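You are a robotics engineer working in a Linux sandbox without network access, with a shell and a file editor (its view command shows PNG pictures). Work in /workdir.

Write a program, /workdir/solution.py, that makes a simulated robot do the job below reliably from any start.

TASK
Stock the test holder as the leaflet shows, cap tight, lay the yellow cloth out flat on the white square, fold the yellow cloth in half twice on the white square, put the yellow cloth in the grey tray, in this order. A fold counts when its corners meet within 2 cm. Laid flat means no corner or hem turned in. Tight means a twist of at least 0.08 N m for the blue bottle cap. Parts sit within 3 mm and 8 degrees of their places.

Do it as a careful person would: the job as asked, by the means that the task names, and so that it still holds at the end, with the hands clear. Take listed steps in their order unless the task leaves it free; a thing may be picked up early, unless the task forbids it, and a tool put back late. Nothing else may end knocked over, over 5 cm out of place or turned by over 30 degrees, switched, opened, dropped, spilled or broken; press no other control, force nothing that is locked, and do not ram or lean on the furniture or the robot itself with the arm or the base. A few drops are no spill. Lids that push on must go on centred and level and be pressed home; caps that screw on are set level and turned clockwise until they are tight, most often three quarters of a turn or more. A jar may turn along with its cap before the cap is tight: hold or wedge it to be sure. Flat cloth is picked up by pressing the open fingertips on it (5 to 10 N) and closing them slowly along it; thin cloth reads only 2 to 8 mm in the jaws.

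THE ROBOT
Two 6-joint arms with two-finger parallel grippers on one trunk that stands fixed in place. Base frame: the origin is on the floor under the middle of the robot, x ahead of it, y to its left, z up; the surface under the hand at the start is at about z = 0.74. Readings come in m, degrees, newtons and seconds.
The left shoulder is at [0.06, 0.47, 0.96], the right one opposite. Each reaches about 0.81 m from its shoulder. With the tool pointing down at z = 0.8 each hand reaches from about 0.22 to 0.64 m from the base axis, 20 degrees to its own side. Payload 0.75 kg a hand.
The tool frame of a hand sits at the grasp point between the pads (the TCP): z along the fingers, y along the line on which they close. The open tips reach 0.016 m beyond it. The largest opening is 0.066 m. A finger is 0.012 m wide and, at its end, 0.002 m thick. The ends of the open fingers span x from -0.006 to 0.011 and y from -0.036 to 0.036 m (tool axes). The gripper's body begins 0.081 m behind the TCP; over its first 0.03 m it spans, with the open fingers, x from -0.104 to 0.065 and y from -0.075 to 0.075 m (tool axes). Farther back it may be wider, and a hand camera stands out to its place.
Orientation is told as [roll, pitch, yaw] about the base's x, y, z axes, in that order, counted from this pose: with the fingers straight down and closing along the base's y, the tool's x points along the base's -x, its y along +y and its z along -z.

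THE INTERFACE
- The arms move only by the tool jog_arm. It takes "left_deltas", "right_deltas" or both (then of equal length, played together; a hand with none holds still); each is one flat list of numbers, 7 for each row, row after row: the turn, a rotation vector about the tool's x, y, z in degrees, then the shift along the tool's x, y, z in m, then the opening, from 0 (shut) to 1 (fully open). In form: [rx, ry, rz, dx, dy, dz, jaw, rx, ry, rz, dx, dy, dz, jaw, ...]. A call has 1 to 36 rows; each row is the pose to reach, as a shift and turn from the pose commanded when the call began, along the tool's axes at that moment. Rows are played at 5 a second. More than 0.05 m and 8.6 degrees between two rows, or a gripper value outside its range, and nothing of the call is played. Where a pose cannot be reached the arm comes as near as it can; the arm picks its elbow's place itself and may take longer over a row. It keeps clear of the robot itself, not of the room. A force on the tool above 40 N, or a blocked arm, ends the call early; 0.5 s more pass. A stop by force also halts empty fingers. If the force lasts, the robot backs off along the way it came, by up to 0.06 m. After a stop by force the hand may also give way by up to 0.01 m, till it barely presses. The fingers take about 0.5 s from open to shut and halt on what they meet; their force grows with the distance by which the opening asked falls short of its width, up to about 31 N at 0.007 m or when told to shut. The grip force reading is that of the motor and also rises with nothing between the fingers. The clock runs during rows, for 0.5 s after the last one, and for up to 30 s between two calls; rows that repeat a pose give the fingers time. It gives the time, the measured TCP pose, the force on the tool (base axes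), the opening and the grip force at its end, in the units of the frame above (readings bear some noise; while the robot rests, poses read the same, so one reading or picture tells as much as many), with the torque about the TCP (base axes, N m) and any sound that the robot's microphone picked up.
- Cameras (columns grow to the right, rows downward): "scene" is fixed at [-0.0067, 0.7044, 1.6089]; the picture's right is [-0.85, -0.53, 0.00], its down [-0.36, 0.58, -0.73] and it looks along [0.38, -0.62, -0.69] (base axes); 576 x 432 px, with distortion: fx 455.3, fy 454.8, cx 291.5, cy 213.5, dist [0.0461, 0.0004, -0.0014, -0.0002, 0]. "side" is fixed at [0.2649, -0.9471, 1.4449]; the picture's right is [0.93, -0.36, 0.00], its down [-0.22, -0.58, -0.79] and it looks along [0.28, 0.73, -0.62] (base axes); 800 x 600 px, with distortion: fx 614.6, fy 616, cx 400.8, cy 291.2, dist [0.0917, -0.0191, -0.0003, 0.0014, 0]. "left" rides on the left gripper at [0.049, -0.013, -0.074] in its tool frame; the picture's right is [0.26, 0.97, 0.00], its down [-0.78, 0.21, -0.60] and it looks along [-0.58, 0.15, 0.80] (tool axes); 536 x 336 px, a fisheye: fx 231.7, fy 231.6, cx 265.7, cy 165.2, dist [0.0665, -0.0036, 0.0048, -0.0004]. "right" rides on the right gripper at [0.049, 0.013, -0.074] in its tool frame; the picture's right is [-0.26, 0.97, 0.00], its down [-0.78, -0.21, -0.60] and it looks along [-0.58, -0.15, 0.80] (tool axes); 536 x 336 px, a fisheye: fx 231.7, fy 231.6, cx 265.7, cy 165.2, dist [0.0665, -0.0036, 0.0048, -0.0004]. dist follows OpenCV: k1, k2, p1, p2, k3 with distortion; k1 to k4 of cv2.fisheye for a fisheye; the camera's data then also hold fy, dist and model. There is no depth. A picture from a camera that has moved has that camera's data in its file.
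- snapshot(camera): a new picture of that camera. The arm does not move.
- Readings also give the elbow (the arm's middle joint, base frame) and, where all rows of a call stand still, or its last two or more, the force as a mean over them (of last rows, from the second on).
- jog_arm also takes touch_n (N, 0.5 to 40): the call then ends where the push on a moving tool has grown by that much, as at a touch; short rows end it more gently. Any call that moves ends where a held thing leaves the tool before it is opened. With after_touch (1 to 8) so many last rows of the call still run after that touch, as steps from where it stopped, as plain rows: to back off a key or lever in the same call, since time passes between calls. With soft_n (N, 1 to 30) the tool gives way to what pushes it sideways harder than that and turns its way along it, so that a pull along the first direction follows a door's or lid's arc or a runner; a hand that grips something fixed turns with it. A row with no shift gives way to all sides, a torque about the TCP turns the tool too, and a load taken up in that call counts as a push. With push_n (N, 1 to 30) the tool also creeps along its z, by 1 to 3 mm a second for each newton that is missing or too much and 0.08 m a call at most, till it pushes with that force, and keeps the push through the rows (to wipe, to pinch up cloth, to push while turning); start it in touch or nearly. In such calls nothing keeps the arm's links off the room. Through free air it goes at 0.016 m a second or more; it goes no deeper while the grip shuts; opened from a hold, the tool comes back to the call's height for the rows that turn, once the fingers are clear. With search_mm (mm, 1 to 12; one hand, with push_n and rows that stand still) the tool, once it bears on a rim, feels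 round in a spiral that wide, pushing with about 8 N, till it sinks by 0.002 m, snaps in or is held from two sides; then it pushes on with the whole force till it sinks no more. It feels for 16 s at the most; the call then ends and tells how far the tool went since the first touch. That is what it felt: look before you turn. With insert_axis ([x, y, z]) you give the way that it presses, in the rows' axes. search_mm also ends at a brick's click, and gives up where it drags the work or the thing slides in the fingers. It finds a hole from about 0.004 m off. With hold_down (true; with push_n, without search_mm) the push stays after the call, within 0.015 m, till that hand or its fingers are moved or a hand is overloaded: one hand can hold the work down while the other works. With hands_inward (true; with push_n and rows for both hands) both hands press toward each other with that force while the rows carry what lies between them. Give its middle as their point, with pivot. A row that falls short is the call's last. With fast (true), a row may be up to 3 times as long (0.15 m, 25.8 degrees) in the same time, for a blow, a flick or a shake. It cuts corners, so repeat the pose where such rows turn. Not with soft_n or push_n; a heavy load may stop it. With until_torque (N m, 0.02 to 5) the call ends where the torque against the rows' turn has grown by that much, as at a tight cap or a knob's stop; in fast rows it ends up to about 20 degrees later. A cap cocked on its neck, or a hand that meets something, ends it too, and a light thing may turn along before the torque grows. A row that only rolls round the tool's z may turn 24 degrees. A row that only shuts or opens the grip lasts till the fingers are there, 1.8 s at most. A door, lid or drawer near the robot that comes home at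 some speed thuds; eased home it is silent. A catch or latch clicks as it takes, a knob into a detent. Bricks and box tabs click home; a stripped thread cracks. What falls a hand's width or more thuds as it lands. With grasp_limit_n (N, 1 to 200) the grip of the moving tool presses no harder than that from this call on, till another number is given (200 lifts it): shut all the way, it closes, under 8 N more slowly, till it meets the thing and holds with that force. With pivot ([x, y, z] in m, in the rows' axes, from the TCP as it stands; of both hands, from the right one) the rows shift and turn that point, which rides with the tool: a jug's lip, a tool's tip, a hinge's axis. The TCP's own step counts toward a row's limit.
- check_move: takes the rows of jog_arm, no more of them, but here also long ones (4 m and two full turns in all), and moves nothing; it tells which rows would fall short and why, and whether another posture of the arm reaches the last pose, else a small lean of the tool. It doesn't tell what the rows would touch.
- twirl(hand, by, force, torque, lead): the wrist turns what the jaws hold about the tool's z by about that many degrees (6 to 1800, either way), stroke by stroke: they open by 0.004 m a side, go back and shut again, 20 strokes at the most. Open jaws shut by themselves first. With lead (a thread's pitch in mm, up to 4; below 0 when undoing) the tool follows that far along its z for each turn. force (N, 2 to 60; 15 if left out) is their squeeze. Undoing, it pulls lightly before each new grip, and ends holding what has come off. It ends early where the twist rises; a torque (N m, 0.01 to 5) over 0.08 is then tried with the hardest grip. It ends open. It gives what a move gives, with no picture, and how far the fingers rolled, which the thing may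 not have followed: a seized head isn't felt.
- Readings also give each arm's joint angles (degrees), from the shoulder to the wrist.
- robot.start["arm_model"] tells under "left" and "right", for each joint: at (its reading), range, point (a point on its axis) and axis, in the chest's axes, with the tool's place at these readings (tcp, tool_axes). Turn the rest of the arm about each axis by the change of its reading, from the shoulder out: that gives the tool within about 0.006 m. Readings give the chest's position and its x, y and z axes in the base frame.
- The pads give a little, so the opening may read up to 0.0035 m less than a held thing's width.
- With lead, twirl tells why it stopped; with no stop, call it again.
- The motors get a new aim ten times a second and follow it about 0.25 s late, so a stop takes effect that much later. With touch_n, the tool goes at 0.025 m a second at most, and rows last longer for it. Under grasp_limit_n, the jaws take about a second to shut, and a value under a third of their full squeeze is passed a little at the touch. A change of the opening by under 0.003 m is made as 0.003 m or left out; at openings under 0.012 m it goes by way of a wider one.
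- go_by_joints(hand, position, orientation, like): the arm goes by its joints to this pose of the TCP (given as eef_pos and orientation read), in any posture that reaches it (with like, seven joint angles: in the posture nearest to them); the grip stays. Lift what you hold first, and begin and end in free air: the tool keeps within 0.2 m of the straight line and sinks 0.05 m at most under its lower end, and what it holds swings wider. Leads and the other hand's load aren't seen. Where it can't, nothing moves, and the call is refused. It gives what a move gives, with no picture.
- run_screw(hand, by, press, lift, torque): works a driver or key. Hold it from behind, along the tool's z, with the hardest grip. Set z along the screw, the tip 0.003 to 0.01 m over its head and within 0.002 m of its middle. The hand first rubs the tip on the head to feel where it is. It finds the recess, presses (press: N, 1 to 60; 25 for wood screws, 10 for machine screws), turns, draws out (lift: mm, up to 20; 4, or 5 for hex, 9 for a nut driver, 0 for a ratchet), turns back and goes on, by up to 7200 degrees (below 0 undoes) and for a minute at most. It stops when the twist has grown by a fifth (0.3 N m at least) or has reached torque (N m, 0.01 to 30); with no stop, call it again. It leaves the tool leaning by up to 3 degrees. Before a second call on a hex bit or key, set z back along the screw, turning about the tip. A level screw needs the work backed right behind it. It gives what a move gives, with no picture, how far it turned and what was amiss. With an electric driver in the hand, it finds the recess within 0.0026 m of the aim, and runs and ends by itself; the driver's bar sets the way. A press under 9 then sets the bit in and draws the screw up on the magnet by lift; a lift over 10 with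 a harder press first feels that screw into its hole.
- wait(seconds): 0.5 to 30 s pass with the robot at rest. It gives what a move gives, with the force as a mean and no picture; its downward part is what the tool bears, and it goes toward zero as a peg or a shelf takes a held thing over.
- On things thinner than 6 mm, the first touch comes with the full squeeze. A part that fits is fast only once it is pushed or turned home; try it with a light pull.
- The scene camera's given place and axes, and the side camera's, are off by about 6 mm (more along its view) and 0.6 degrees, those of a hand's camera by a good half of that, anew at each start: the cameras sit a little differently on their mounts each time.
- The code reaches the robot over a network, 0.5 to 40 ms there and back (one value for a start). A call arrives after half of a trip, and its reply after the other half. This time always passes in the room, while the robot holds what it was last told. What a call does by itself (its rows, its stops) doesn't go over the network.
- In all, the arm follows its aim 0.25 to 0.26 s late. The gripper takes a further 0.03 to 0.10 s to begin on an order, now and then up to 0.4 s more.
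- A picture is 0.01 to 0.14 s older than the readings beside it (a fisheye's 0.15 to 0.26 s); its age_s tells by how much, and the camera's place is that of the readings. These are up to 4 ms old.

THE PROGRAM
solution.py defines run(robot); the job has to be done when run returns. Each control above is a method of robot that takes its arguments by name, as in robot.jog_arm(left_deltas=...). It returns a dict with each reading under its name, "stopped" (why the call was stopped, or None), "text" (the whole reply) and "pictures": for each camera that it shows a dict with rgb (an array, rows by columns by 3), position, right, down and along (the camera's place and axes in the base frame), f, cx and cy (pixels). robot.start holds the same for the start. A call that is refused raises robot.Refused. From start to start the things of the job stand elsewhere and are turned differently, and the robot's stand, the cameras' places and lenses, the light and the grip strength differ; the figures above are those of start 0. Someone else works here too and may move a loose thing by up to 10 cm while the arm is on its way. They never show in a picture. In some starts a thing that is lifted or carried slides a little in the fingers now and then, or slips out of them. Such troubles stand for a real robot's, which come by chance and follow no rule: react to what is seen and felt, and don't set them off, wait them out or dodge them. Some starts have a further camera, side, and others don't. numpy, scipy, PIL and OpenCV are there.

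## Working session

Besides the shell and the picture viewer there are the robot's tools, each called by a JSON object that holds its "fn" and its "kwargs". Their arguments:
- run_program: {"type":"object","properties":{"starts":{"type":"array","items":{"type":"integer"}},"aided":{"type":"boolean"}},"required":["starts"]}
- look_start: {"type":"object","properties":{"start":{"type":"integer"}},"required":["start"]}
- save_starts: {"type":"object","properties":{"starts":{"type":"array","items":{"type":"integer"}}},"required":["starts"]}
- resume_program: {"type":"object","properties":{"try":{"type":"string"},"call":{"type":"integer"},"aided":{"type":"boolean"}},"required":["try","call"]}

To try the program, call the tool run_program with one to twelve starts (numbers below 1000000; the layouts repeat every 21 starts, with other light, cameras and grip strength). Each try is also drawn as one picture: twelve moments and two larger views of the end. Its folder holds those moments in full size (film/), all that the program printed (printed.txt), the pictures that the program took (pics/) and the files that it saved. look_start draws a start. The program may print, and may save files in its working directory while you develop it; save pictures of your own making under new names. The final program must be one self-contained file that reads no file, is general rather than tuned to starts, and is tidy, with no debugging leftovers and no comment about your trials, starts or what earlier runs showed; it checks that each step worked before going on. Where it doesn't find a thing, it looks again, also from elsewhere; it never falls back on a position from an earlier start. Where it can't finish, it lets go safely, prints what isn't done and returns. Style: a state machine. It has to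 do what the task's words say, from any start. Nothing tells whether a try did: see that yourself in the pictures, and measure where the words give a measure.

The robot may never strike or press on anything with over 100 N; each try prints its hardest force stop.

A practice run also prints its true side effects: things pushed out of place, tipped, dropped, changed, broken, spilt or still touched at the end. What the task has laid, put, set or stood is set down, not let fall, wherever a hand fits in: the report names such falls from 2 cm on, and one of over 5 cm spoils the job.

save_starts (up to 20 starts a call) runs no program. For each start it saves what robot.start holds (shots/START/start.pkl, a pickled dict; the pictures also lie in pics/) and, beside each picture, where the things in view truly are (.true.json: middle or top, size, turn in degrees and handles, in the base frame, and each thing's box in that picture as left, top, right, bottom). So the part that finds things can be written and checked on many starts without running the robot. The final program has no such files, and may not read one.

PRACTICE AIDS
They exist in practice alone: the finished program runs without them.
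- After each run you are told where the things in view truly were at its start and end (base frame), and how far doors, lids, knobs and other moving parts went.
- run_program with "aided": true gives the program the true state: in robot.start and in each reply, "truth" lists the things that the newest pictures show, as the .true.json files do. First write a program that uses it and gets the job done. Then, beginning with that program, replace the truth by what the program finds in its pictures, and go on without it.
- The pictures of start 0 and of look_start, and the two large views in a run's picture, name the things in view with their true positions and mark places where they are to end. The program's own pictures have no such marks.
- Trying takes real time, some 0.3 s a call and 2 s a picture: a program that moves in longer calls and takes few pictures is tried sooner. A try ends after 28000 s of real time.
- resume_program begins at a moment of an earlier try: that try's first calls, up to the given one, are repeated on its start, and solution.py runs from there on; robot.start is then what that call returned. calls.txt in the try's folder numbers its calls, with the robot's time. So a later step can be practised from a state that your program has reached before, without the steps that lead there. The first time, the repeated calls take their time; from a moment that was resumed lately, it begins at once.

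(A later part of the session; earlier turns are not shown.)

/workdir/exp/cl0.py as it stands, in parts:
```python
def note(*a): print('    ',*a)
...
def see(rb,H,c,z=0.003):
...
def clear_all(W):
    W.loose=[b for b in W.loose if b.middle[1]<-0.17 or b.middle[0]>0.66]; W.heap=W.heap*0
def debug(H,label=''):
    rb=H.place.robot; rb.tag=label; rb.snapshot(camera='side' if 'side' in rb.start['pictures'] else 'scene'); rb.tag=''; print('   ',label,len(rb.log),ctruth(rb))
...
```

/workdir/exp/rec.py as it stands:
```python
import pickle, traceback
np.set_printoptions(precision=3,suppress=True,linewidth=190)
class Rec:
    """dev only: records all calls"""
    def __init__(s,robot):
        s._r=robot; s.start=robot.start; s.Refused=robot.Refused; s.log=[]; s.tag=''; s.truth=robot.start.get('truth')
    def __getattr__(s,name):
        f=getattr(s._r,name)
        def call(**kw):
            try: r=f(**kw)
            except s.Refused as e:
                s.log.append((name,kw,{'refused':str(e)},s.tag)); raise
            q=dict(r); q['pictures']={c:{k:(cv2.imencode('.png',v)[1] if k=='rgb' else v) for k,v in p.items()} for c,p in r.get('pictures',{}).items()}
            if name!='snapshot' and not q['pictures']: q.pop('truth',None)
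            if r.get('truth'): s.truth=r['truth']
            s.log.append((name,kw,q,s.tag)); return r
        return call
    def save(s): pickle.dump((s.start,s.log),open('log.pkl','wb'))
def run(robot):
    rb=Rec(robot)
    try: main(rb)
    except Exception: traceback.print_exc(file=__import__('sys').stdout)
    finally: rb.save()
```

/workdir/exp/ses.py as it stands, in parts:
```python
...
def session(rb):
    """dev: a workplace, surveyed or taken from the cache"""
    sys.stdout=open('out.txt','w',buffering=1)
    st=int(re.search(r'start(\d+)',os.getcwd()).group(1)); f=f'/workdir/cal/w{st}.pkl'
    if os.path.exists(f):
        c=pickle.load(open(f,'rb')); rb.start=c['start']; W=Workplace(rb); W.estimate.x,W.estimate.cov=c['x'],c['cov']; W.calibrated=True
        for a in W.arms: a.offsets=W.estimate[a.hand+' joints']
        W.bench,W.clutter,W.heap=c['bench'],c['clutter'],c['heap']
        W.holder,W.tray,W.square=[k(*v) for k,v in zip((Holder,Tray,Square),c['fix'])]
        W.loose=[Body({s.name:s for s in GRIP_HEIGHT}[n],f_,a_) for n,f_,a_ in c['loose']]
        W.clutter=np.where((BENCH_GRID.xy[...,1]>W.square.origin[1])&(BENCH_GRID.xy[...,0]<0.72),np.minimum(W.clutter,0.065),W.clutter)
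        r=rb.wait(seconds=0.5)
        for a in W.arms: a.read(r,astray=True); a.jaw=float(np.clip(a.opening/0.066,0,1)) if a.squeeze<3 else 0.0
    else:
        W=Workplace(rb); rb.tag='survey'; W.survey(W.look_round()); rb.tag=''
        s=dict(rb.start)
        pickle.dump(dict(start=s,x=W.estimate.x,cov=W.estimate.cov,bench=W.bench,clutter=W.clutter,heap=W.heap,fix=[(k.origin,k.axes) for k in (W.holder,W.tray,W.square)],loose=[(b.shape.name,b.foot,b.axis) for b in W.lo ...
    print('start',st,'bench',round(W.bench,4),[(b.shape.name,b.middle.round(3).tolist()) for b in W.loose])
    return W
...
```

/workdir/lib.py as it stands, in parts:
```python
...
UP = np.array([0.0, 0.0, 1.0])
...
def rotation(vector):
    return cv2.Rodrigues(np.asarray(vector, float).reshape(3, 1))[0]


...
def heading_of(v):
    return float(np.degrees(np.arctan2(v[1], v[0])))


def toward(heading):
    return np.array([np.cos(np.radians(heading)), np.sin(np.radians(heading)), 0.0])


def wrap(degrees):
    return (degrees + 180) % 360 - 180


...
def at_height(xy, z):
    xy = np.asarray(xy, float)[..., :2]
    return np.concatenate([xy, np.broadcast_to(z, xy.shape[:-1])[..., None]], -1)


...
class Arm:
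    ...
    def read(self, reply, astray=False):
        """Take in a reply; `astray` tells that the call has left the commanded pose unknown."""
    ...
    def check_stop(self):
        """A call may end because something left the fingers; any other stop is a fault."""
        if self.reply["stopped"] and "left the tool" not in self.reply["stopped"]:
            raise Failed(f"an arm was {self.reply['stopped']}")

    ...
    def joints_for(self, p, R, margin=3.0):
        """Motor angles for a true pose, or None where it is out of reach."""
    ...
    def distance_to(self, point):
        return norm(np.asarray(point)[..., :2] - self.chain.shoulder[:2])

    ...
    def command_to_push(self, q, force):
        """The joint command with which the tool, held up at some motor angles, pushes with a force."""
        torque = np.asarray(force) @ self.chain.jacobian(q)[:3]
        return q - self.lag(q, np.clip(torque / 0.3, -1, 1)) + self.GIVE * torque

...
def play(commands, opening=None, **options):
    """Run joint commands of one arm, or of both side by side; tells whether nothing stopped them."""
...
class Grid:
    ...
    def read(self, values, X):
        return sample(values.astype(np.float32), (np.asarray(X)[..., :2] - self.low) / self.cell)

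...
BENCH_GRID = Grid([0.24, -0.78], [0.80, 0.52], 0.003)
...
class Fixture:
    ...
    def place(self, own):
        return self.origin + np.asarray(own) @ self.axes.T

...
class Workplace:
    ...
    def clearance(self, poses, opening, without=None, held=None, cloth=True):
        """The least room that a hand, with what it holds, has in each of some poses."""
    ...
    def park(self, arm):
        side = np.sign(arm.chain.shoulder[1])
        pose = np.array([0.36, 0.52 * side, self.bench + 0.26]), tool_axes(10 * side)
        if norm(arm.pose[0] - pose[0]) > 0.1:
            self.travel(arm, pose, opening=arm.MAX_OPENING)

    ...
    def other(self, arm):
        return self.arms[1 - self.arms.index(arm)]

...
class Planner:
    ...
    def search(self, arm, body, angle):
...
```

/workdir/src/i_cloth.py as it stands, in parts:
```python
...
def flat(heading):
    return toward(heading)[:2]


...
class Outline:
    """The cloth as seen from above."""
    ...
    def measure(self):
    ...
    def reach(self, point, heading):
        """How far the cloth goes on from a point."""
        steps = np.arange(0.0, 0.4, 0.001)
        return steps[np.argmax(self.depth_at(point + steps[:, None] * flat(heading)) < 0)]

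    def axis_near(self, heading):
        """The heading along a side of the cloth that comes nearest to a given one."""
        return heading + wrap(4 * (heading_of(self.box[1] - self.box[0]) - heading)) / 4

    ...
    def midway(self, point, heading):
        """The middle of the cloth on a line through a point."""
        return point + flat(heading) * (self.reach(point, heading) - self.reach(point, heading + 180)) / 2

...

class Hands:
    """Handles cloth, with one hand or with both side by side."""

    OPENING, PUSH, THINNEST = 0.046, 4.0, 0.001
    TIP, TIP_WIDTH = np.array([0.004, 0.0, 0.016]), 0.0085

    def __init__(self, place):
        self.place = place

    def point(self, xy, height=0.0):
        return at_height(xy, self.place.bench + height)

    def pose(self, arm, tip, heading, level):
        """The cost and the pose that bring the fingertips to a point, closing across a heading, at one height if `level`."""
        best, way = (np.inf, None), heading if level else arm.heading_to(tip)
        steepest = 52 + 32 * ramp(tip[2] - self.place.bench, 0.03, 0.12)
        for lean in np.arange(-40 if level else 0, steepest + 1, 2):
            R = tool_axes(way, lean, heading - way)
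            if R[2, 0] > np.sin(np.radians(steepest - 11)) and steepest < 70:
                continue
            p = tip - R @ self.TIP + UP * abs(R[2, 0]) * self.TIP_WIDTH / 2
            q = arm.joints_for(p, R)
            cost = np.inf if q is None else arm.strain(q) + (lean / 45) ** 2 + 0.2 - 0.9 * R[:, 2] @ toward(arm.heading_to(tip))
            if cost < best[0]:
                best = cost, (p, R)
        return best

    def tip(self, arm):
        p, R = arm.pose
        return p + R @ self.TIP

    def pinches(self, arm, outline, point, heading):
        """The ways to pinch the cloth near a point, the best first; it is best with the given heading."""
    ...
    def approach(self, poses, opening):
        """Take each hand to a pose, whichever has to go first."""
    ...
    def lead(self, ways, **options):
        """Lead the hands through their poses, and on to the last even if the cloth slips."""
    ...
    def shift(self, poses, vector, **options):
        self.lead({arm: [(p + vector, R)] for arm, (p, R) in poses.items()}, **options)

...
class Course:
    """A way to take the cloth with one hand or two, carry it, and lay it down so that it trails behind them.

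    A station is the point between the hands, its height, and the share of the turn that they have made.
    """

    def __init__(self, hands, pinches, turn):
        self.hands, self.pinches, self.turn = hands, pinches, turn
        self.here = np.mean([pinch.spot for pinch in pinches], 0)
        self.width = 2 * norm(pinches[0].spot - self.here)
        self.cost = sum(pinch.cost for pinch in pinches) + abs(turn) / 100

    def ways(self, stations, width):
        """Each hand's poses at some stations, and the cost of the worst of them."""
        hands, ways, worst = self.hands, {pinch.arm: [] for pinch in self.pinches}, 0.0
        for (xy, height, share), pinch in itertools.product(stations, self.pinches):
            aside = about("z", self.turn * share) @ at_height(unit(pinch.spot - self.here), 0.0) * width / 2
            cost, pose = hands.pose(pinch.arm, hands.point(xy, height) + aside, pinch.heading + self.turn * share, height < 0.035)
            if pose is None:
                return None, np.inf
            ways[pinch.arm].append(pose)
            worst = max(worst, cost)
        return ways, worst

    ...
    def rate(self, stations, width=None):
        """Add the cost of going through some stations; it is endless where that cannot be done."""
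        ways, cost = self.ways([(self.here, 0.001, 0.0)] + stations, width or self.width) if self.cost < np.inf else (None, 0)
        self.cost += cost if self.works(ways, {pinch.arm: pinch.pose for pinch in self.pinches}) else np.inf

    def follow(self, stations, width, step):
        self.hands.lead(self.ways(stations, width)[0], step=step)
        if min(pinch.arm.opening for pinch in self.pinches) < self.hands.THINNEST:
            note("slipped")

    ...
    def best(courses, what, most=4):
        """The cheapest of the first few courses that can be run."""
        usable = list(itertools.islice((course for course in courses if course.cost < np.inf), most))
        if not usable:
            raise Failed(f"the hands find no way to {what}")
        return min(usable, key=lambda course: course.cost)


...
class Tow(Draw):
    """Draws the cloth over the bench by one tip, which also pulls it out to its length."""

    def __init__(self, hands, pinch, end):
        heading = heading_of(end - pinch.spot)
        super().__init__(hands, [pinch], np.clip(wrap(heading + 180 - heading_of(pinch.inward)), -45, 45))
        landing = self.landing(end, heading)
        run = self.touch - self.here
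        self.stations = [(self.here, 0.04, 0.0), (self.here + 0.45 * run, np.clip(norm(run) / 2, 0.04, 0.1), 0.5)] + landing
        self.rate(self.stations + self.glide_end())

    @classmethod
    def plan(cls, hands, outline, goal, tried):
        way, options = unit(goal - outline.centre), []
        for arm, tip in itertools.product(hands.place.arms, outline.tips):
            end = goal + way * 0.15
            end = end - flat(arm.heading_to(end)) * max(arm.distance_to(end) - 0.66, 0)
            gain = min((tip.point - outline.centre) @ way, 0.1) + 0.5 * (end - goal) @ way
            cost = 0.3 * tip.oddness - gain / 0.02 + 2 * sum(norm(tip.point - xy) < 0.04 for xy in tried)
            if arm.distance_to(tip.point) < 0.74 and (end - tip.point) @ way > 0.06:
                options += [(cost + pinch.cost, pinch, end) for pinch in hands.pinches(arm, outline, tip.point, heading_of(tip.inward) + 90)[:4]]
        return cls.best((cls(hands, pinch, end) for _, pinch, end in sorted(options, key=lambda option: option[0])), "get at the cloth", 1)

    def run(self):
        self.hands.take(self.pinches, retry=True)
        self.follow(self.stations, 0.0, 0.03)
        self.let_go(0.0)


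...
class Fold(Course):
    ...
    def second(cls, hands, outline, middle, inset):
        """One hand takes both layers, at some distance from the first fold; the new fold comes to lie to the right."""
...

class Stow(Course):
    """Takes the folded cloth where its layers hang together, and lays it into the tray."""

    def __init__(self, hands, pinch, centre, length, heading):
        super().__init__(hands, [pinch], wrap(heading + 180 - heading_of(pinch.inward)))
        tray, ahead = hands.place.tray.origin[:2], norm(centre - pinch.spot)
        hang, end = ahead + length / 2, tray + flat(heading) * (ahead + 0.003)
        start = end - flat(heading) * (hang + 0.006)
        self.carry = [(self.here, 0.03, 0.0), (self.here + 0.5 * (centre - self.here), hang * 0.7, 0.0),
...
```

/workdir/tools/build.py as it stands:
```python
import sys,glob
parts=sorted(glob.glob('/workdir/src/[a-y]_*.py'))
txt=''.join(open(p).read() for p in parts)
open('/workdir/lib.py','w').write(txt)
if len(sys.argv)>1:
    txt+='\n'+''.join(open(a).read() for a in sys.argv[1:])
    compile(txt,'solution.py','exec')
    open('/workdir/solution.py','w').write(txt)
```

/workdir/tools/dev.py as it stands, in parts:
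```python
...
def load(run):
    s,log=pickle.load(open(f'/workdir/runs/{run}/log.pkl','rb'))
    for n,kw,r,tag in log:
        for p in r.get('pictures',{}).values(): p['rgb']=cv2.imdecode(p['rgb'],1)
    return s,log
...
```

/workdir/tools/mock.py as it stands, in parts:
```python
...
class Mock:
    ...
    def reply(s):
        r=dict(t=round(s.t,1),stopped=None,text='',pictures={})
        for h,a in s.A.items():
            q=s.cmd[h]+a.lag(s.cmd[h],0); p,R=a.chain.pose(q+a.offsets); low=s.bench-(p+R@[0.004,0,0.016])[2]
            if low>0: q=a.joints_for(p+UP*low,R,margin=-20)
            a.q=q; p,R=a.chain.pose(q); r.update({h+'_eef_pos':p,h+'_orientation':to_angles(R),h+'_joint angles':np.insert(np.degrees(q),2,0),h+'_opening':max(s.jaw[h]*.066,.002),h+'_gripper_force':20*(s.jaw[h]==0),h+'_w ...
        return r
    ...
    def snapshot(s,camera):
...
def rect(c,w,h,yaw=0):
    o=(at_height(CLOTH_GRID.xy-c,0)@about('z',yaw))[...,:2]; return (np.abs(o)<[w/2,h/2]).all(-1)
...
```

View /workdir/view/b.png

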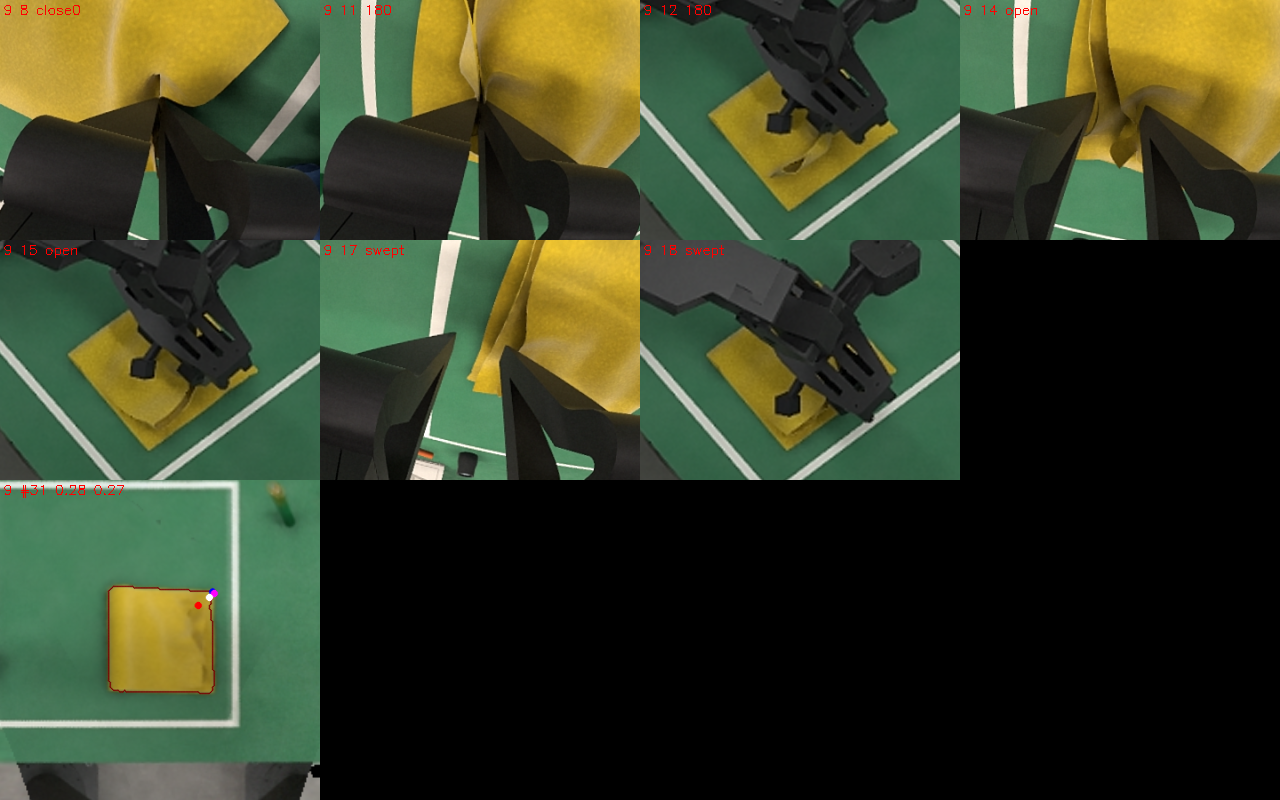

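```bash
cd /workdir; cp -r src /tmp/src_1005; python3 - <<'X'
s=open('src/i_cloth.py').read()
# tilt in Hands.pose
s=s.replace('''    def pose(self, arm, tip, heading, level):
        """The cost and the pose that bring the fingertips to a point, closing across a heading, at one height if `level`."""
''','''    def pose(self, arm, tip, heading, level, tilt=0.0):
        """The cost and the pose that bring the fingertips to a point, closing across a heading. If `level`, the
        line between them is tilted about that heading by no more than the given angle."""
''')
s=s.replace('''            p = tip - R @ self.TIP + UP * abs(R[2, 0]) * self.TIP_WIDTH / 2
            q = arm.joints_for(p, R)
''','''            R = rotation(toward(heading) * np.radians(tilt)) @ R
            p = tip - R @ self.TIP + UP * abs(R[2, 0]) * self.TIP_WIDTH / 2
            q = arm.joints_for(p, R)
''')
s=s.replace('''class Hands:
    """Handles cloth''','''class EdgePinch:
    """Takes all layers at an edge of the folded cloth: one fingertip presses on them, and the other, a little
    lower, scrapes over the bench toward it and pushes them up into a ridge."""

    OUTSIDE, INSIDE, PUSH, DRAG, MOST_TILT, SHUT = 0.005, 0.03, 3.0, 4.0, 14.0, 0.0

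    def __init__(self, hands, arm, edge, inward, side, thickness):
        self.hands, self.arm, self.inward, self.thickness = hands, arm, toward(inward), thickness
        self.heading, self.sense, self.span = inward + side, -np.sign(side), self.OUTSIDE + self.INSIDE
        self.spot = edge + flat(inward) * self.INSIDE
        self.cost, self.last = hands.pose(arm, hands.point(self.spot, thickness / 2), self.heading, True, self.tilt_at(0.0))
        self.pose = self.last and self.pose_at(self.span)
        if self.pose and (arm.joints_for(*self.pose) is None or hands.place.clearance([self.pose], self.span, cloth=False)[0] < 0.004):
            self.cost, self.pose = np.inf, None

    def tilt_at(self, opening):
        return self.sense * min(np.degrees(np.arctan2(self.thickness, opening + 0.002)), self.MOST_TILT)

    def pose_at(self, opening):
        (p, R), tip = self.last, self.hands.point(self.spot, self.thickness / 2)
        T = rotation(toward(self.heading) * np.radians(self.tilt_at(opening) - self.tilt_at(0.0)))
        return tip + T @ (p - tip) - self.inward * opening / 2, T @ R

    def push_at(self, opening, drag):
        q = self.arm.joints_for(*self.pose_at(opening), margin=-9.0)
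        return self.arm.command_to_push(q, self.inward * drag - UP * self.PUSH)

    def take(self):
        hands, arm = self.hands, self.arm
        hands.place.park(hands.place.other(arm))
        hands.approach({arm: (self.pose[0] + UP * 0.06, self.pose[1])}, self.span)
        hands.shift({arm: self.pose}, UP * 0.004, step=0.015)
        play({arm: [self.push_at(self.span, 0.0)]})
        note("down", (hands.tip(arm) - at_height(self.spot, hands.place.bench) + self.inward * self.span / 2) * 1e3)
        while True:
            openings = np.r_[np.linspace(arm.opening, 0.0, 2 + int(arm.opening / 0.004))[1:], 0.0]
            if play({arm: [self.push_at(opening, self.DRAG) for opening in openings]}, self.SHUT):
                break
            arm.check_stop()
            arm.jaw = arm.opening / arm.MAX_OPENING
        note("shut", (hands.tip(arm) - at_height(self.spot, hands.place.bench)) * 1e3, arm.opening, arm.squeeze)


class Hands:
    """Handles cloth''')
s=s.replace('''    A station is the point between the hands, its height, and the share of the turn that they have made.
''','''    A station is the point between the hands, its height, the share of the turn that they have made, and maybe a tilt.
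''')
s=s.replace("for (xy, height, share), pinch in itertools.product(stations, self.pinches):","for (xy, height, share, *tilt), pinch in itertools.product(stations, self.pinches):")
s=s.replace("pinch.heading + self.turn * share, height < 0.035)","pinch.heading + self.turn * share,\n                                    height < 0.035 or bool(tilt), *tilt)")
a=s.index('    @classmethod\n    def second(');b=s.index('    def run(self):',a)
s=s[:a]+s[b:]
s=s[:s.index('class Stow(Course):')]+'''class Flip(Course):
    """Takes one end of the once folded cloth and lays it over on the other."""

    THICKNESS, OFF_MIDDLE, SHORT, LOW, OPENING, DRIFT, SWEEP, SWEEP_HEIGHT, ASIDE = 0.0021, 0.015, 0.004, 0.008, 0.024, 0.006, 0.04, 0.008, 0.0

    def __init__(self, hands, pinch, edge, length):
        super().__init__(hands, [pinch], 0.0)
        end = length - pinch.INSIDE - self.SHORT

        def stations(*rows):
            return [(edge + pinch.inward[:2] * run, height, 0.0, tilt * pinch.sense) for run, height, tilt in rows]

        self.over = stations((pinch.INSIDE + 0.004, 0.012, 12), (0.07, 0.06, 12), (length / 2, 0.08, 10))
        self.down = stations((end - 0.04, 0.055, 4), (end - 0.008, 0.022, 4), (end, self.LOW, 4))
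        self.leave = stations((end + self.DRIFT, self.LOW, 4), (end + self.DRIFT + 0.002, self.SWEEP_HEIGHT, 4), (end + self.SWEEP, self.SWEEP_HEIGHT, 4), (end + self.SWEEP, 0.07, 4))
        self.rate(self.over + self.down + self.leave)

    @classmethod
    def plan(cls, hands, outline):
        along, courses = outline.axis_near(-90), []
        middle = outline.midway(outline.centre, along + 90) + flat(along + 90) * cls.OFF_MIDDLE
        back, ahead = outline.reach(middle, along + 180), outline.reach(middle, along)
        for arm, side in itertools.product(hands.place.arms, (90, -90)):
            edge = middle - flat(along) * back
            courses.append(cls(hands, EdgePinch(hands, arm, edge, along, side, cls.THICKNESS), edge, back + ahead))
        return cls.best(courses, "fold the cloth again")

    def run(self):
        hands, pinch = self.hands, self.pinches[0]
        pinch.take()
        self.follow(self.over, 0.0, 0.015)
        self.follow(self.down, 0.0, 0.012)
        wsnap(hands, pinch.arm, "180")
        hands.lead(self.ways(self.leave[:1], 0.0)[0], opening=self.OPENING)
        wsnap(hands, pinch.arm, "open")
        hands.lead(self.ways(self.leave[1:3], 0.0)[0], step=0.008)
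        hands.lead(self.ways(self.leave[3:], 0.0)[0], step=0.02)


class Stow(Course):
    """Takes the folded cloth by an edge, and lays it into the tray along a heading, the same side up."""

    THICKNESS, DRAG, EDGE = 0.0036, 0.02, 0

    def __init__(self, hands, pinch, length, heading):
        super().__init__(hands, [pinch], wrap(heading + 180 - heading_of(pinch.inward)))
        inward, way, hang, tilt = pinch.inward[:2], flat(heading), length - pinch.INSIDE, pinch.tilt_at(0.0)
        end = hands.place.tray.origin[:2] + way * (length / 2 - pinch.INSIDE)
        start = end - way * (hang + self.DRAG)
        self.rise = [(self.here, 0.012, 0.0, tilt), (self.here + inward * 0.012, 0.05, 0.0, tilt / 2)]
        self.carry = [(self.here + inward * 0.03 - [0.0, 0.02], hang + 0.02, 0.0), (self.here - [0.0, 0.08], hang + 0.07, 0.1), (start, hang + 0.07, 1.0)]
        self.fall = [(start, hang + 0.016, 1.0), (start + way * hang * 0.5, hang * 0.75, 1.0), (end - way * 0.012, 0.034, 1.0), (end, 0.014, 1.0)]
        self.leave = [(end + way * 0.008, 0.008, 1.0), (end + way * 0.008, 0.07, 1.0)]
        self.rate(self.rise + self.carry + self.fall + self.leave)

    @classmethod
    def plan(cls, hands, outline):
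        arm = min(hands.place.arms, key=lambda arm: arm.distance_to(hands.place.tray.origin))
        inward, yaw = outline.axis_near(cls.EDGE), heading_of(hands.place.tray.axes[:, 0])
        options = []
        for aside in (0.0, 0.008, 0.016, 0.024):
            middle = outline.midway(outline.centre, inward + 90) - flat(inward + 90) * aside
            back, ahead = outline.reach(middle, inward + 180), outline.reach(middle, inward)
            for side in (90, -90):
                pinch = EdgePinch(hands, arm, middle - flat(inward) * back, inward, side, cls.THICKNESS)
                pinch.cost += aside / 0.01
                options += [(pinch, back + ahead, yaw + quarter) for quarter in (0, 90, 180, 270) if pinch.pose]
        options.sort(key=lambda option: option[0].cost + abs(wrap(option[2] + 180 - inward)) / 100)
        return cls.best((cls(hands, *option) for option in options), "reach the tray")

    def run(self):
        hands, pinch = self.hands, self.pinches[0]
        pinch.take()
        self.follow(self.rise, 0.0, 0.012)
        wsnap(hands, pinch.arm, "rise")
        self.follow(self.carry, 0.0, 0.025)
        debug(hands, "hang")
        self.follow(self.fall, 0.0, 0.012)
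        debug(hands, "down")
        hands.lead(self.ways(self.leave[:1], 0.0)[0], opening=0.03, rest=2)
        hands.lead(self.ways(self.leave[1:], 0.0)[0], step=0.015)
'''
open('src/i_cloth.py','w').write(s)
X
cat > exp/c9.py <<'X'
def wsnap(H,arm,label,more=True):
    rb=H.place.robot; rb.tag=label; rb.snapshot(camera=arm.hand); rb.tag=''
    if more: debug(H,label)
def cached_outline(rb,H,c):
    st=re.search(r'start(\d+)',os.getcwd()).group(1); f=f'/workdir/cal/o{st}_{round(H.place.arms[0].reply["t"])}.pkl'
    if os.path.exists(f):
        O=Outline.__new__(Outline); O.mask=pickle.load(open(f,'rb')); O.whole=True; O.measure(); return O
    O=see(rb,H,c); pickle.dump(O.mask,open(f,'wb')); return O
def params():
    L=open('/workdir/exp/par.txt').read().split('\n'); 
    if '/runs/' in os.getcwd() or 'mock' not in sys.argv[0]: open('/workdir/exp/par.txt','w').write('\n'.join(L[1:]))
    print('PAR',L[0]); g=globals(); g['steps']='fs'; exec(L[0],g)
def main(rb):
    W=session(rb); clear_all(W); H=Hands(W); params()
    O=cached_outline(rb,H,W.square.origin[:2]-[0.05,0])
    if 'f' in steps:
        C=Flip.plan(H,O); print(C.cost,C.pinches[0].arm.hand,C.pinches[0].heading); C.run(); O=see(rb,H,O.centre-[0,0.065])
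    if 's' in steps:
        C=Stow.plan(H,O); print(C.cost,C.pinches[0].spot,C.pinches[0].heading,C.turn); C.run(); O=see(rb,H,W.tray.origin[:2],0.008); print('tray',W.tray.origin,heading_of(W.tray.axes[:,0]))
X
cat > tools/go.sh <<'X'
#!/bin/bash
# build with the cloth experiments and dry-run
cd /workdir; python3 tools/build.py exp/rec.py exp/ses.py exp/cl0.py "$@" && python3 tools/mock.py 9 "[rect([.385,.09],.128,.256),rect([.385,.03],.13,.13),rect([.36,-.44],.13,.13)]" 2>&1 | cut -c1-200 | tail -${N:-3}; rm -f cal/o9_0.pkl
X
cat > exp/par.txt <<'X'
Flip.OPENING=0.024
Flip.OPENING=0.04;steps='f'
EdgePinch.INSIDE=0.02;steps='f'
EdgePinch.SHUT=0.0005;Flip.SWEEP_HEIGHT=0.003;steps='f'
X
cat tools/mock.py; N=20 tools/go.sh exp/c9.py; cat exp/par.txt
```

```text
"""dry run of solution.py on a kinematic mock: mock.py start [shots spec ...]"""
import sys,os,pickle,copy,types,numpy as np,cv2
sys.path.insert(0,'/workdir'); import lib; from lib import *
class Refused(Exception): pass
class Mock:
    Refused=Refused
    def __init__(s,st,masks):
        c=pickle.load(open(f'/workdir/cal/w{st}.pkl','rb')); s.start=c['start']; s.bench=c['bench']; s.t=0; s.masks=masks; s.k=0; s.shut=False
        s.E=Estimate(); s.A={h:Arm(s,h) for h in HANDS}; s.C={h:Camera(s.A[h],s.start['pictures'][h],s.E) for h in HANDS}; s.E.x=c['x'][:24].copy()
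        for h in HANDS: s.A[h].offsets=s.E[h+' joints']
        s.cmd={h:s.A[h].q.copy() for h in HANDS}; s.jaw={h:1.0 for h in HANDS}; s.mingap=1
    def reply(s):
        r=dict(t=round(s.t,1),stopped=None,text='',pictures={})
        for h,a in s.A.items():
            q=s.cmd[h]+a.lag(s.cmd[h],0); p,R=a.chain.pose(q+a.offsets); low=s.bench-(p+R@[0.004,0,0.016])[2]
            if low>0: q=a.joints_for(p+UP*low,R,margin=-20)
            a.q=q; p,R=a.chain.pose(q); r.update({h+'_eef_pos':p,h+'_orientation':to_angles(R),h+'_joint angles':np.insert(np.degrees(q),2,0),h+'_opening':max(s.jaw[h]*.066,.002),h+'_gripper_force':20*(s.jaw[h]==0),h+'_wrist_force':[0,0,0],h+'_torque':[0,0,0]})
        return r
    def ik(s,h,p,R):
        q=s.A[h].chain.posture(p,R); assert q is not None,('unreachable',h,p); return q
    def jog_arm(s,**kw):
        for h in HANDS:
            if h+'_deltas' in kw:
                d=np.reshape(kw[h+'_deltas'],(-1,7)); assert len(d)<=36; e=np.diff(np.vstack([np.zeros(7),d]),axis=0); assert norm(e[:,3:6]).max()<=0.05,e
                p,R=s.A[h].chain.pose(s.cmd[h]); s.cmd[h]=s.ik(h,p+R@d[-1,3:6],R@rotation(np.radians(d[-1,:3])))
                if s.jaw[h]==0 and d[-1,6]>0: s.shut=True
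                s.jaw[h]=d[-1,6]
        s.t+=0.5+0.2*len(d); r=s.reply(); s.mingap=min(s.mingap,Arm.gap_to(*s.A.values(),*[a.q for a in s.A.values()])); return r
    def go_by_joints(s,hand,position,orientation,like): s.cmd[hand]=s.ik(hand,np.array(position),from_angles(orientation)); s.t+=2; return s.reply()
    def wait(s,seconds): s.t+=seconds; return s.reply()
    def snapshot(s,camera):
        r=s.reply()
        if s.shut: s.k=min(s.k+1,len(s.masks)-1); s.shut=False
        if camera in HANDS:
            a,c=s.A[camera],s.C[camera]; p,R=a.chain.pose(a.q); pic=dict(s.start['pictures'][camera]); M=R@c.told[0]
            pic.update(position=p+R@c.told[1],right=M[:,0],down=M[:,1],along=M[:,2]); v=View(c,pic)
            rays=v.rays(np.stack(np.meshgrid(np.arange(536),np.arange(336)),-1)); X=v.t+rays*((s.bench-v.t[2])/np.minimum(rays[...,2:],-1e-3))
            m=CLOTH_GRID.read(s.masks[s.k],X)[...,None]; pic['rgb']=(m*[200,165,35]+(1-m)*[72,128,92]).astype(np.uint8); r['pictures']={camera:pic}
        return r
def rect(c,w,h,yaw=0):
    o=(at_height(CLOTH_GRID.xy-c,0)@about('z',yaw))[...,:2]; return (np.abs(o)<[w/2,h/2]).all(-1)
def shots(run): return [np.pad(x["mask"],((CLOTH_GRID.shape[0]-len(x["mask"]),0),(0,0))) for x in pickle.load(open(f"/workdir/runs/{run}/shots.pkl","rb"))]
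if __name__=='__main__':
    st=int(sys.argv[1]); masks=eval(sys.argv[2]); d=f'/tmp/mock/start{st}'; os.makedirs(d,exist_ok=True); os.chdir(d)
    m=types.ModuleType('sol'); sys.modules['sol']=m; exec(compile(open('/workdir/solution.py').read(),'solution.py','exec'),m.__dict__)
    rb=Mock(st,masks); out=sys.stdout; m.run(rb); sys.stdout=out; print(open('out.txt').read().replace('\n    true None','')); print('min gap',rb.mingap)
13 10.0 area 0.5 True [0.384 0.089] 0 [128. 128. 128.] [250. 250. 250.] gaps [0. 0. 0. 0.] 
    true (0.31, 0.798, [[374, -148, 741], [335, -240, 748], [380, -318, 746], [501, -217, 741]])
0.18905270745331756 left 0.0
     down [-7.673  5.732 -0.011]
     shut [-5.778 -6.418 -0.036] 0.002 20
    180 22 (0.31, 0.798, [[374, -148, 741], [335, -240, 748], [380, -318, 746], [501, -217, 741]])
    open 25 (0.31, 0.798, [[374, -148, 741], [335, -240, 748], [380, -318, 746], [501, -217, 741]])
39 40.4 area 0.26 True [0.383 0.03 ] 0 [130. 130. 130.] [127. 127. 127.] gaps [0. 0. 2. 0.] 
    true (0.31, 0.798, [[374, -148, 741], [335, -240, 748], [380, -318, 746], [501, -217, 741]])
0.39375864802271526 [0.348 0.03 ] 90.0 6.692544609167044
     down [-4.939 -9.312 -0.021]
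     shut [  9.375 -14.184  -0.031] 0.002 20
    rise 47 (0.31, 0.798, [[374, -148, 741], [335, -240, 748], [380, -318, 746], [501, -217, 741]])
    hang 49 (0.31, 0.798, [[374, -148, 741], [335, -240, 748], [380, -318, 746], [501, -217, 741]])
    down 51 (0.31, 0.798, [[374, -148, 741], [335, -240, 748], [380, -318, 746], [501, -217, 741]])
59 42.9 area 0.25 True [ 0.358 -0.446] 0 [128. 128. 128.] [128. 128. 128.] gaps [0. 0. 0. 0.] 
    true (0.31, 0.798, [[374, -148, 741], [335, -240, 748], [380, -318, 746], [501, -217, 741]])
tray [ 0.36  -0.426  0.738] 6.692544609167103

min gap 0.3388460806212527
Flip.OPENING=0.024
Flip.OPENING=0.04;steps='f'
EdgePinch.INSIDE=0.02;steps='f'
EdgePinch.SHUT=0.0005;Flip.SWEEP_HEIGHT=0.003;steps='f'
```

{"fn": "resume_program", "kwargs": {"try": "027_start9", "call": 160, "aided": true}}

```text
start 9: the program ran to its end; ended at 279 s after 1 calls; force stops 0; side effects: none; picture: runs/034_start9/film.png
truly, at the start (base frame, m): cleaner bottle middle [0.559, -0.221, 0.776], turned 163.0 degrees; black loupe middle [0.621, 0.003, 0.755], turned -69.0 degrees; orange brush middle [0.639, -0.094, 0.745], turned 164.0 degrees; green test cell middle [0.58, -0.318, 0.765], turned 53.0 degrees; green test cell middle [0.538, -0.13, 0.765], turned 150.0 degrees; green test cell middle [0.666, -0.165, 0.765], turned -96.0 degrees; blue bottle cap middle [0.671, -0.452, 0.747], turned -171.0 degrees; yellow cloth middle [0.414, -0.223, 0.757], its own corners [[0.374, -0.148, 0.741], [0.335, -0.24, 0.748], [0.38, -0.318, 0.746], [0.501, -0.217, 0.741]], 31% lying open; white square top [0.435, 0.09, 0.74], turned -90.0 degrees; grey tray top [0.357, -0.426, 0.743], turned -83.0 degrees; folded blue t-shirt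 middle [0.454, 0.736, 0.769], turned -89.0 degrees; folded blue t-shirt middle [0.459, 0.742, 0.75], turned -91.0 degrees; grey tray middle [0.357, -0.426, 0.751], turned -83.0 degrees; blue t-shirt middle [0.505, 0.417, 0.757], its own corners (two of the hem, then the upper outer ends) [[0.35, 0.239, 0.767], [0.602, 0.361, 0.796], [0.644, 0.41, 0.799], [0.304, 0.541, 0.744]], the middle of its top edge [0.587, 0.537, 0.757], 30% lying open; silver power switch middle [0.305, -0.586, 0.757], turned -90.0 degrees; green safe speaker middle [0.347, -0.586, 0.756], turned -90.0 degrees
truly, at the end (base frame, m): cleaner bottle middle [0.559, -0.221, 0.776], turned 163.0 degrees; black loupe middle [0.621, 0.003, 0.755], turned -69.0 degrees; orange brush middle [0.639, -0.094, 0.745], turned 164.0 degrees; green test cell middle [0.58, -0.318, 0.765], turned 53.0 degrees; green test cell middle [0.538, -0.13, 0.765], turned 150.0 degrees; green test cell middle [0.666, -0.165, 0.765], turned -96.0 degrees; blue bottle cap middle [0.671, -0.452, 0.747], turned -171.0 degrees; yellow cloth middle [0.391, 0.094, 0.741], its own corners [[0.447, 0.225, 0.741], [0.451, -0.034, 0.741], [0.45, -0.034, 0.742], [0.447, 0.22, 0.742]], 53% lying open; white square top [0.435, 0.09, 0.74], turned -90.0 degrees; grey tray top [0.357, -0.426, 0.743], turned -83.0 degrees; blue t-shirt middle [0.505, 0.417, 0.757], its own corners (two of the hem, then the upper outer ends) [[0.349, 0.239, 0.767], [0.602, 0.361, 0.796], [0.644, 0.41, 0.799], [0.304, 0.541, 0.744]], the middle of its top edge [0.587, 0.537, 0.757], 30% lying open; grey tray middle [0.357, -0.426, 0.751], turned -83.0 degrees
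```

```bash
cd /workdir; cat runs/034*/out.txt | cut -c1-220 | tail -12; cat exp/par.txt
```

```text
Traceback (most recent call last):
  File "solution.py", line 2236, in run
    try: main(rb)
         ~~~~^^^^
  File "solution.py", line 2345, in main
    C=Flip.plan(H,O); print(C.cost,C.pinches[0].arm.hand,C.pinches[0].heading); C.run(); O=see(rb,H,O.centre-[0,0.065])
  File "solution.py", line 2159, in plan
    return cls.best(courses, "fold the cloth again")
           ~~~~~~~~^^^^^^^^^^^^^^^^^^^^^^^^^^^^^^^^^
  File "solution.py", line 2002, in best
    raise Failed(f"the hands find no way to {what}")
<run_path>.Failed: the hands find no way to fold the cloth again
Flip.OPENING=0.04;steps='f'
EdgePinch.INSIDE=0.02;steps='f'
EdgePinch.SHUT=0.0005;Flip.SWEEP_HEIGHT=0.003;steps='f'
```

```bash
cd /workdir; python3 - <<'X'
s=open('exp/ses.py').read()
s=s.replace("np.minimum(W.clutter,0.065),W.clutter)","np.minimum(W.clutter,np.clip(1.5*(BENCH_GRID.xy[...,1]-W.square.origin[1]-0.16),0,0.06)),W.clutter)")
open('exp/ses.py','w').write(s)
X
sed -i '1i Flip.OPENING=0.024' exp/par.txt; tools/go.sh exp/c9.py >/dev/null; python3 - <<'X'
import sys,pickle; sys.path.insert(0,'/workdir/tools')
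import numpy as np
pickle.dump(pickle.load(open('/workdir/cal/o9_279.pkl','rb')),open('/tmp/m.pkl','wb'))
X
python3 tools/mock.py 9 "[pickle.load(open('/tmp/m.pkl','rb')),rect([.385,.03],.13,.13),rect([.36,-.44],.13,.13)]" | cut -c1-150 | grep -v "0.31, 0.798"; rm -f cal/o9_0.pkl
```

```text
start 9 bench 0.7386 [('cell', [0.582, -0.318, 0.763]), ('bottle', [0.561, -0.221, 0.775]), ('cell', [0.669, -0.165, 0.762]), ('cell', [0.541, -0.13, 
PAR Flip.OPENING=0.024
13 10.0 area 0.51 True [0.388 0.094] 0 [123. 129. 127.] [249. 251. 251.] gaps [4. 2. 6. 8.] 
0.18919401945354475 left 0.4939239653853065
     down [-7.758  5.616 -0.011]
     shut [-5.807 -6.449 -0.035] 0.002 20
39 40.4 area 0.26 True [0.383 0.03 ] 0 [130. 130. 130.] [127. 127. 127.] gaps [2. 0. 0. 0.] 
0.39376475570181446 [0.348 0.03 ] 90.0 6.692544609167044
     down [-4.937 -9.314 -0.021]
     shut [  9.379 -14.191  -0.031] 0.002 20
59 42.9 area 0.25 True [ 0.358 -0.446] 0 [128. 128. 128.] [128. 128. 128.] gaps [0. 0. 0. 0.] 
tray [ 0.36  -0.426  0.738] 6.692544609167103

min gap 0.3387577758698414
```

{"fn": "resume_program", "kwargs": {"try": "027_start9", "call": 160, "aided": true}}

```text
start 9: the program ran to its end; ended at 347 s after 48 calls; force stops 0; side effects: none; picture: runs/035_start9/film.png
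truly, at the start (base frame, m): cleaner bottle middle [0.559, -0.221, 0.776], turned 163.0 degrees; black loupe middle [0.621, 0.003, 0.755], turned -69.0 degrees; orange brush middle [0.639, -0.094, 0.745], turned 164.0 degrees; green test cell middle [0.58, -0.318, 0.765], turned 53.0 degrees; green test cell middle [0.538, -0.13, 0.765], turned 150.0 degrees; green test cell middle [0.666, -0.165, 0.765], turned -96.0 degrees; blue bottle cap middle [0.671, -0.452, 0.747], turned -171.0 degrees; yellow cloth middle [0.414, -0.223, 0.757], its own corners [[0.374, -0.148, 0.741], [0.335, -0.24, 0.748], [0.38, -0.318, 0.746], [0.501, -0.217, 0.741]], 31% lying open; white square top [0.435, 0.09, 0.74], turned -90.0 degrees; grey tray top [0.357, -0.426, 0.743], turned -83.0 degrees; folded blue t-shirt middle [0.454, 0.736, 0.769], turned -89.0 degrees; folded blue t-shirt middle [0.459, 0.742, 0.75], turned -91.0 degrees; grey tray middle [0.357, -0.426, 0.751], turned -83.0 degrees; blue t-shirt middle [0.505, 0.417, 0.757], its own corners (two of the hem, then the upper outer ends) [[0.35, 0.239, 0.767], [0.602, 0.361, 0.796], [0.644, 0.41, 0.799], [0.304, 0.541, 0.744]], the middle of its top edge [0.587, 0.537, 0.757], 30% lying open; silver power switch middle [0.305, -0.586, 0.757], turned -90.0 degrees; green safe speaker middle [0.347, -0.586, 0.756], turned -90.0 degrees
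truly, at the end (base frame, m): cleaner bottle middle [0.559, -0.221, 0.776], turned 163.0 degrees; black loupe middle [0.621, 0.003, 0.755], turned -69.0 degrees; orange brush middle [0.639, -0.094, 0.745], turned 164.0 degrees; green test cell middle [0.58, -0.318, 0.765], turned 53.0 degrees; green test cell middle [0.538, -0.13, 0.765], turned 150.0 degrees; green test cell middle [0.666, -0.165, 0.765], turned -96.0 degrees; blue bottle cap middle [0.671, -0.452, 0.747], turned -171.0 degrees; yellow cloth middle [0.375, -0.434, 0.752], its own corners [[0.434, -0.491, 0.755], [0.405, -0.447, 0.745], [0.41, -0.477, 0.744], [0.431, -0.502, 0.756]], 24% lying open; white square top [0.435, 0.09, 0.74], turned -90.0 degrees; grey tray top [0.357, -0.426, 0.743], turned -83.0 degrees; silver power switch middle [0.305, -0.622, 0.757], turned -90.0 degrees; silver power switch middle [0.305, -0.658, 0.757], turned -90.0 degrees; silver power switch middle [0.305, -0.586, 0.757], turned -90.0 degrees; green safe speaker middle [0.347, -0.622, 0.756], turned -90.0 degrees; silver power switch middle [0.305, -0.694, 0.757], turned -90.0 degrees; green safe speaker middle [0.347, -0.658, 0.756], turned -90.0 degrees
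```

{"fn": "resume_program", "kwargs": {"try": "027_start9", "call": 160, "aided": true}}

```text
start 9: the program ran to its end; ended at 317 s after 28 calls; force stops 0; side effects: none; picture: runs/036_start9/film.png
truly, at the start (base frame, m): cleaner bottle middle [0.559, -0.221, 0.776], turned 163.0 degrees; black loupe middle [0.621, 0.003, 0.755], turned -69.0 degrees; orange brush middle [0.639, -0.094, 0.745], turned 164.0 degrees; green test cell middle [0.58, -0.318, 0.765], turned 53.0 degrees; green test cell middle [0.538, -0.13, 0.765], turned 150.0 degrees; green test cell middle [0.666, -0.165, 0.765], turned -96.0 degrees; blue bottle cap middle [0.671, -0.452, 0.747], turned -171.0 degrees; yellow cloth middle [0.414, -0.223, 0.757], its own corners [[0.374, -0.148, 0.741], [0.335, -0.24, 0.748], [0.38, -0.318, 0.746], [0.501, -0.217, 0.741]], 31% lying open; white square top [0.435, 0.09, 0.74], turned -90.0 degrees; grey tray top [0.357, -0.426, 0.743], turned -83.0 degrees; folded blue t-shirt middle [0.454, 0.736, 0.769], turned -89.0 degrees; folded blue t-shirt middle [0.459, 0.742, 0.75], turned -91.0 degrees; grey tray middle [0.357, -0.426, 0.751], turned -83.0 degrees; blue t-shirt middle [0.505, 0.417, 0.757], its own corners (two of the hem, then the upper outer ends) [[0.35, 0.239, 0.767], [0.602, 0.361, 0.796], [0.644, 0.41, 0.799], [0.304, 0.541, 0.744]], the middle of its top edge [0.587, 0.537, 0.757], 30% lying open; silver power switch middle [0.305, -0.586, 0.757], turned -90.0 degrees; green safe speaker middle [0.347, -0.586, 0.756], turned -90.0 degrees
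truly, at the end (base frame, m): cleaner bottle middle [0.559, -0.221, 0.776], turned 163.0 degrees; black loupe middle [0.621, 0.003, 0.755], turned -69.0 degrees; orange brush middle [0.639, -0.094, 0.745], turned 164.0 degrees; green test cell middle [0.58, -0.318, 0.765], turned 53.0 degrees; green test cell middle [0.538, -0.13, 0.765], turned 150.0 degrees; green test cell middle [0.666, -0.165, 0.765], turned -96.0 degrees; blue bottle cap middle [0.671, -0.452, 0.747], turned -171.0 degrees; yellow cloth middle [0.392, 0.029, 0.745], its own corners [[0.443, -0.009, 0.744], [0.451, -0.034, 0.741], [0.445, -0.041, 0.741], [0.44, -0.041, 0.753]], 27% lying open; white square top [0.435, 0.09, 0.74], turned -90.0 degrees; grey tray top [0.357, -0.426, 0.743], turned -83.0 degrees; blue t-shirt middle [0.505, 0.417, 0.757], its own corners (two of the hem, then the upper outer ends) [[0.349, 0.239, 0.767], [0.602, 0.361, 0.796], [0.644, 0.41, 0.799], [0.304, 0.541, 0.744]], the middle of its top edge [0.587, 0.537, 0.757], 30% lying open; grey tray middle [0.357, -0.426, 0.751], turned -83.0 degrees
```

{"fn": "resume_program", "kwargs": {"try": "027_start9", "call": 160, "aided": true}}

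```text
start 9: the program ran to its end; ended at 318 s after 30 calls; force stops 0; side effects: none; picture: runs/037_start9/film.png
truly, at the start (base frame, m): cleaner bottle middle [0.559, -0.221, 0.776], turned 163.0 degrees; black loupe middle [0.621, 0.003, 0.755], turned -69.0 degrees; orange brush middle [0.639, -0.094, 0.745], turned 164.0 degrees; green test cell middle [0.58, -0.318, 0.765], turned 53.0 degrees; green test cell middle [0.538, -0.13, 0.765], turned 150.0 degrees; green test cell middle [0.666, -0.165, 0.765], turned -96.0 degrees; blue bottle cap middle [0.671, -0.452, 0.747], turned -171.0 degrees; yellow cloth middle [0.414, -0.223, 0.757], its own corners [[0.374, -0.148, 0.741], [0.335, -0.24, 0.748], [0.38, -0.318, 0.746], [0.501, -0.217, 0.741]], 31% lying open; white square top [0.435, 0.09, 0.74], turned -90.0 degrees; grey tray top [0.357, -0.426, 0.743], turned -83.0 degrees; folded blue t-shirt middle [0.454, 0.736, 0.769], turned -89.0 degrees; folded blue t-shirt middle [0.459, 0.742, 0.75], turned -91.0 degrees; grey tray middle [0.357, -0.426, 0.751], turned -83.0 degrees; blue t-shirt middle [0.505, 0.417, 0.757], its own corners (two of the hem, then the upper outer ends) [[0.35, 0.239, 0.767], [0.602, 0.361, 0.796], [0.644, 0.41, 0.799], [0.304, 0.541, 0.744]], the middle of its top edge [0.587, 0.537, 0.757], 30% lying open; silver power switch middle [0.305, -0.586, 0.757], turned -90.0 degrees; green safe speaker middle [0.347, -0.586, 0.756], turned -90.0 degrees
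truly, at the end (base frame, m): cleaner bottle middle [0.559, -0.221, 0.776], turned 163.0 degrees; black loupe middle [0.621, 0.003, 0.755], turned -69.0 degrees; orange brush middle [0.639, -0.094, 0.745], turned 164.0 degrees; green test cell middle [0.58, -0.318, 0.765], turned 53.0 degrees; green test cell middle [0.538, -0.13, 0.765], turned 150.0 degrees; green test cell middle [0.666, -0.165, 0.765], turned -96.0 degrees; blue bottle cap middle [0.671, -0.452, 0.747], turned -171.0 degrees; yellow cloth middle [0.402, 0.038, 0.746], its own corners [[0.475, 0.125, 0.741], [0.451, -0.034, 0.741], [0.442, -0.047, 0.741], [0.442, -0.049, 0.751]], 34% lying open; white square top [0.435, 0.09, 0.74], turned -90.0 degrees; grey tray top [0.357, -0.426, 0.743], turned -83.0 degrees; blue t-shirt middle [0.505, 0.417, 0.757], its own corners (two of the hem, then the upper outer ends) [[0.349, 0.239, 0.767], [0.602, 0.361, 0.796], [0.644, 0.41, 0.799], [0.304, 0.541, 0.744]], the middle of its top edge [0.587, 0.537, 0.757], 30% lying open; grey tray middle [0.357, -0.426, 0.751], turned -83.0 degrees
```

{"fn": "resume_program", "kwargs": {"try": "027_start9", "call": 160, "aided": true}}

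```text
start 9: the program ran to its end; ended at 312 s after 28 calls; force stops 0; side effects: none; picture: runs/038_start9/film.png
truly, at the start (base frame, m): cleaner bottle middle [0.559, -0.221, 0.776], turned 163.0 degrees; black loupe middle [0.621, 0.003, 0.755], turned -69.0 degrees; orange brush middle [0.639, -0.094, 0.745], turned 164.0 degrees; green test cell middle [0.58, -0.318, 0.765], turned 53.0 degrees; green test cell middle [0.538, -0.13, 0.765], turned 150.0 degrees; green test cell middle [0.666, -0.165, 0.765], turned -96.0 degrees; blue bottle cap middle [0.671, -0.452, 0.747], turned -171.0 degrees; yellow cloth middle [0.414, -0.223, 0.757], its own corners [[0.374, -0.148, 0.741], [0.335, -0.24, 0.748], [0.38, -0.318, 0.746], [0.501, -0.217, 0.741]], 31% lying open; white square top [0.435, 0.09, 0.74], turned -90.0 degrees; grey tray top [0.357, -0.426, 0.743], turned -83.0 degrees; folded blue t-shirt middle [0.454, 0.736, 0.769], turned -89.0 degrees; folded blue t-shirt middle [0.459, 0.742, 0.75], turned -91.0 degrees; grey tray middle [0.357, -0.426, 0.751], turned -83.0 degrees; blue t-shirt middle [0.505, 0.417, 0.757], its own corners (two of the hem, then the upper outer ends) [[0.35, 0.239, 0.767], [0.602, 0.361, 0.796], [0.644, 0.41, 0.799], [0.304, 0.541, 0.744]], the middle of its top edge [0.587, 0.537, 0.757], 30% lying open; silver power switch middle [0.305, -0.586, 0.757], turned -90.0 degrees; green safe speaker middle [0.347, -0.586, 0.756], turned -90.0 degrees
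truly, at the end (base frame, m): cleaner bottle middle [0.559, -0.221, 0.776], turned 163.0 degrees; black loupe middle [0.621, 0.003, 0.755], turned -69.0 degrees; orange brush middle [0.639, -0.094, 0.745], turned 164.0 degrees; green test cell middle [0.58, -0.318, 0.765], turned 53.0 degrees; green test cell middle [0.538, -0.13, 0.765], turned 150.0 degrees; green test cell middle [0.666, -0.165, 0.765], turned -96.0 degrees; blue bottle cap middle [0.671, -0.452, 0.747], turned -171.0 degrees; yellow cloth middle [0.391, 0.009, 0.743], its own corners [[0.449, -0.05, 0.746], [0.451, -0.034, 0.741], [0.446, -0.043, 0.741], [0.443, -0.071, 0.749]], 29% lying open; white square top [0.435, 0.09, 0.74], turned -90.0 degrees; grey tray top [0.357, -0.426, 0.743], turned -83.0 degrees; blue t-shirt middle [0.505, 0.417, 0.757], its own corners (two of the hem, then the upper outer ends) [[0.349, 0.239, 0.767], [0.602, 0.361, 0.796], [0.644, 0.41, 0.799], [0.304, 0.541, 0.744]], the middle of its top edge [0.587, 0.537, 0.757], 30% lying open; grey tray middle [0.357, -0.426, 0.751], turned -83.0 degrees
```

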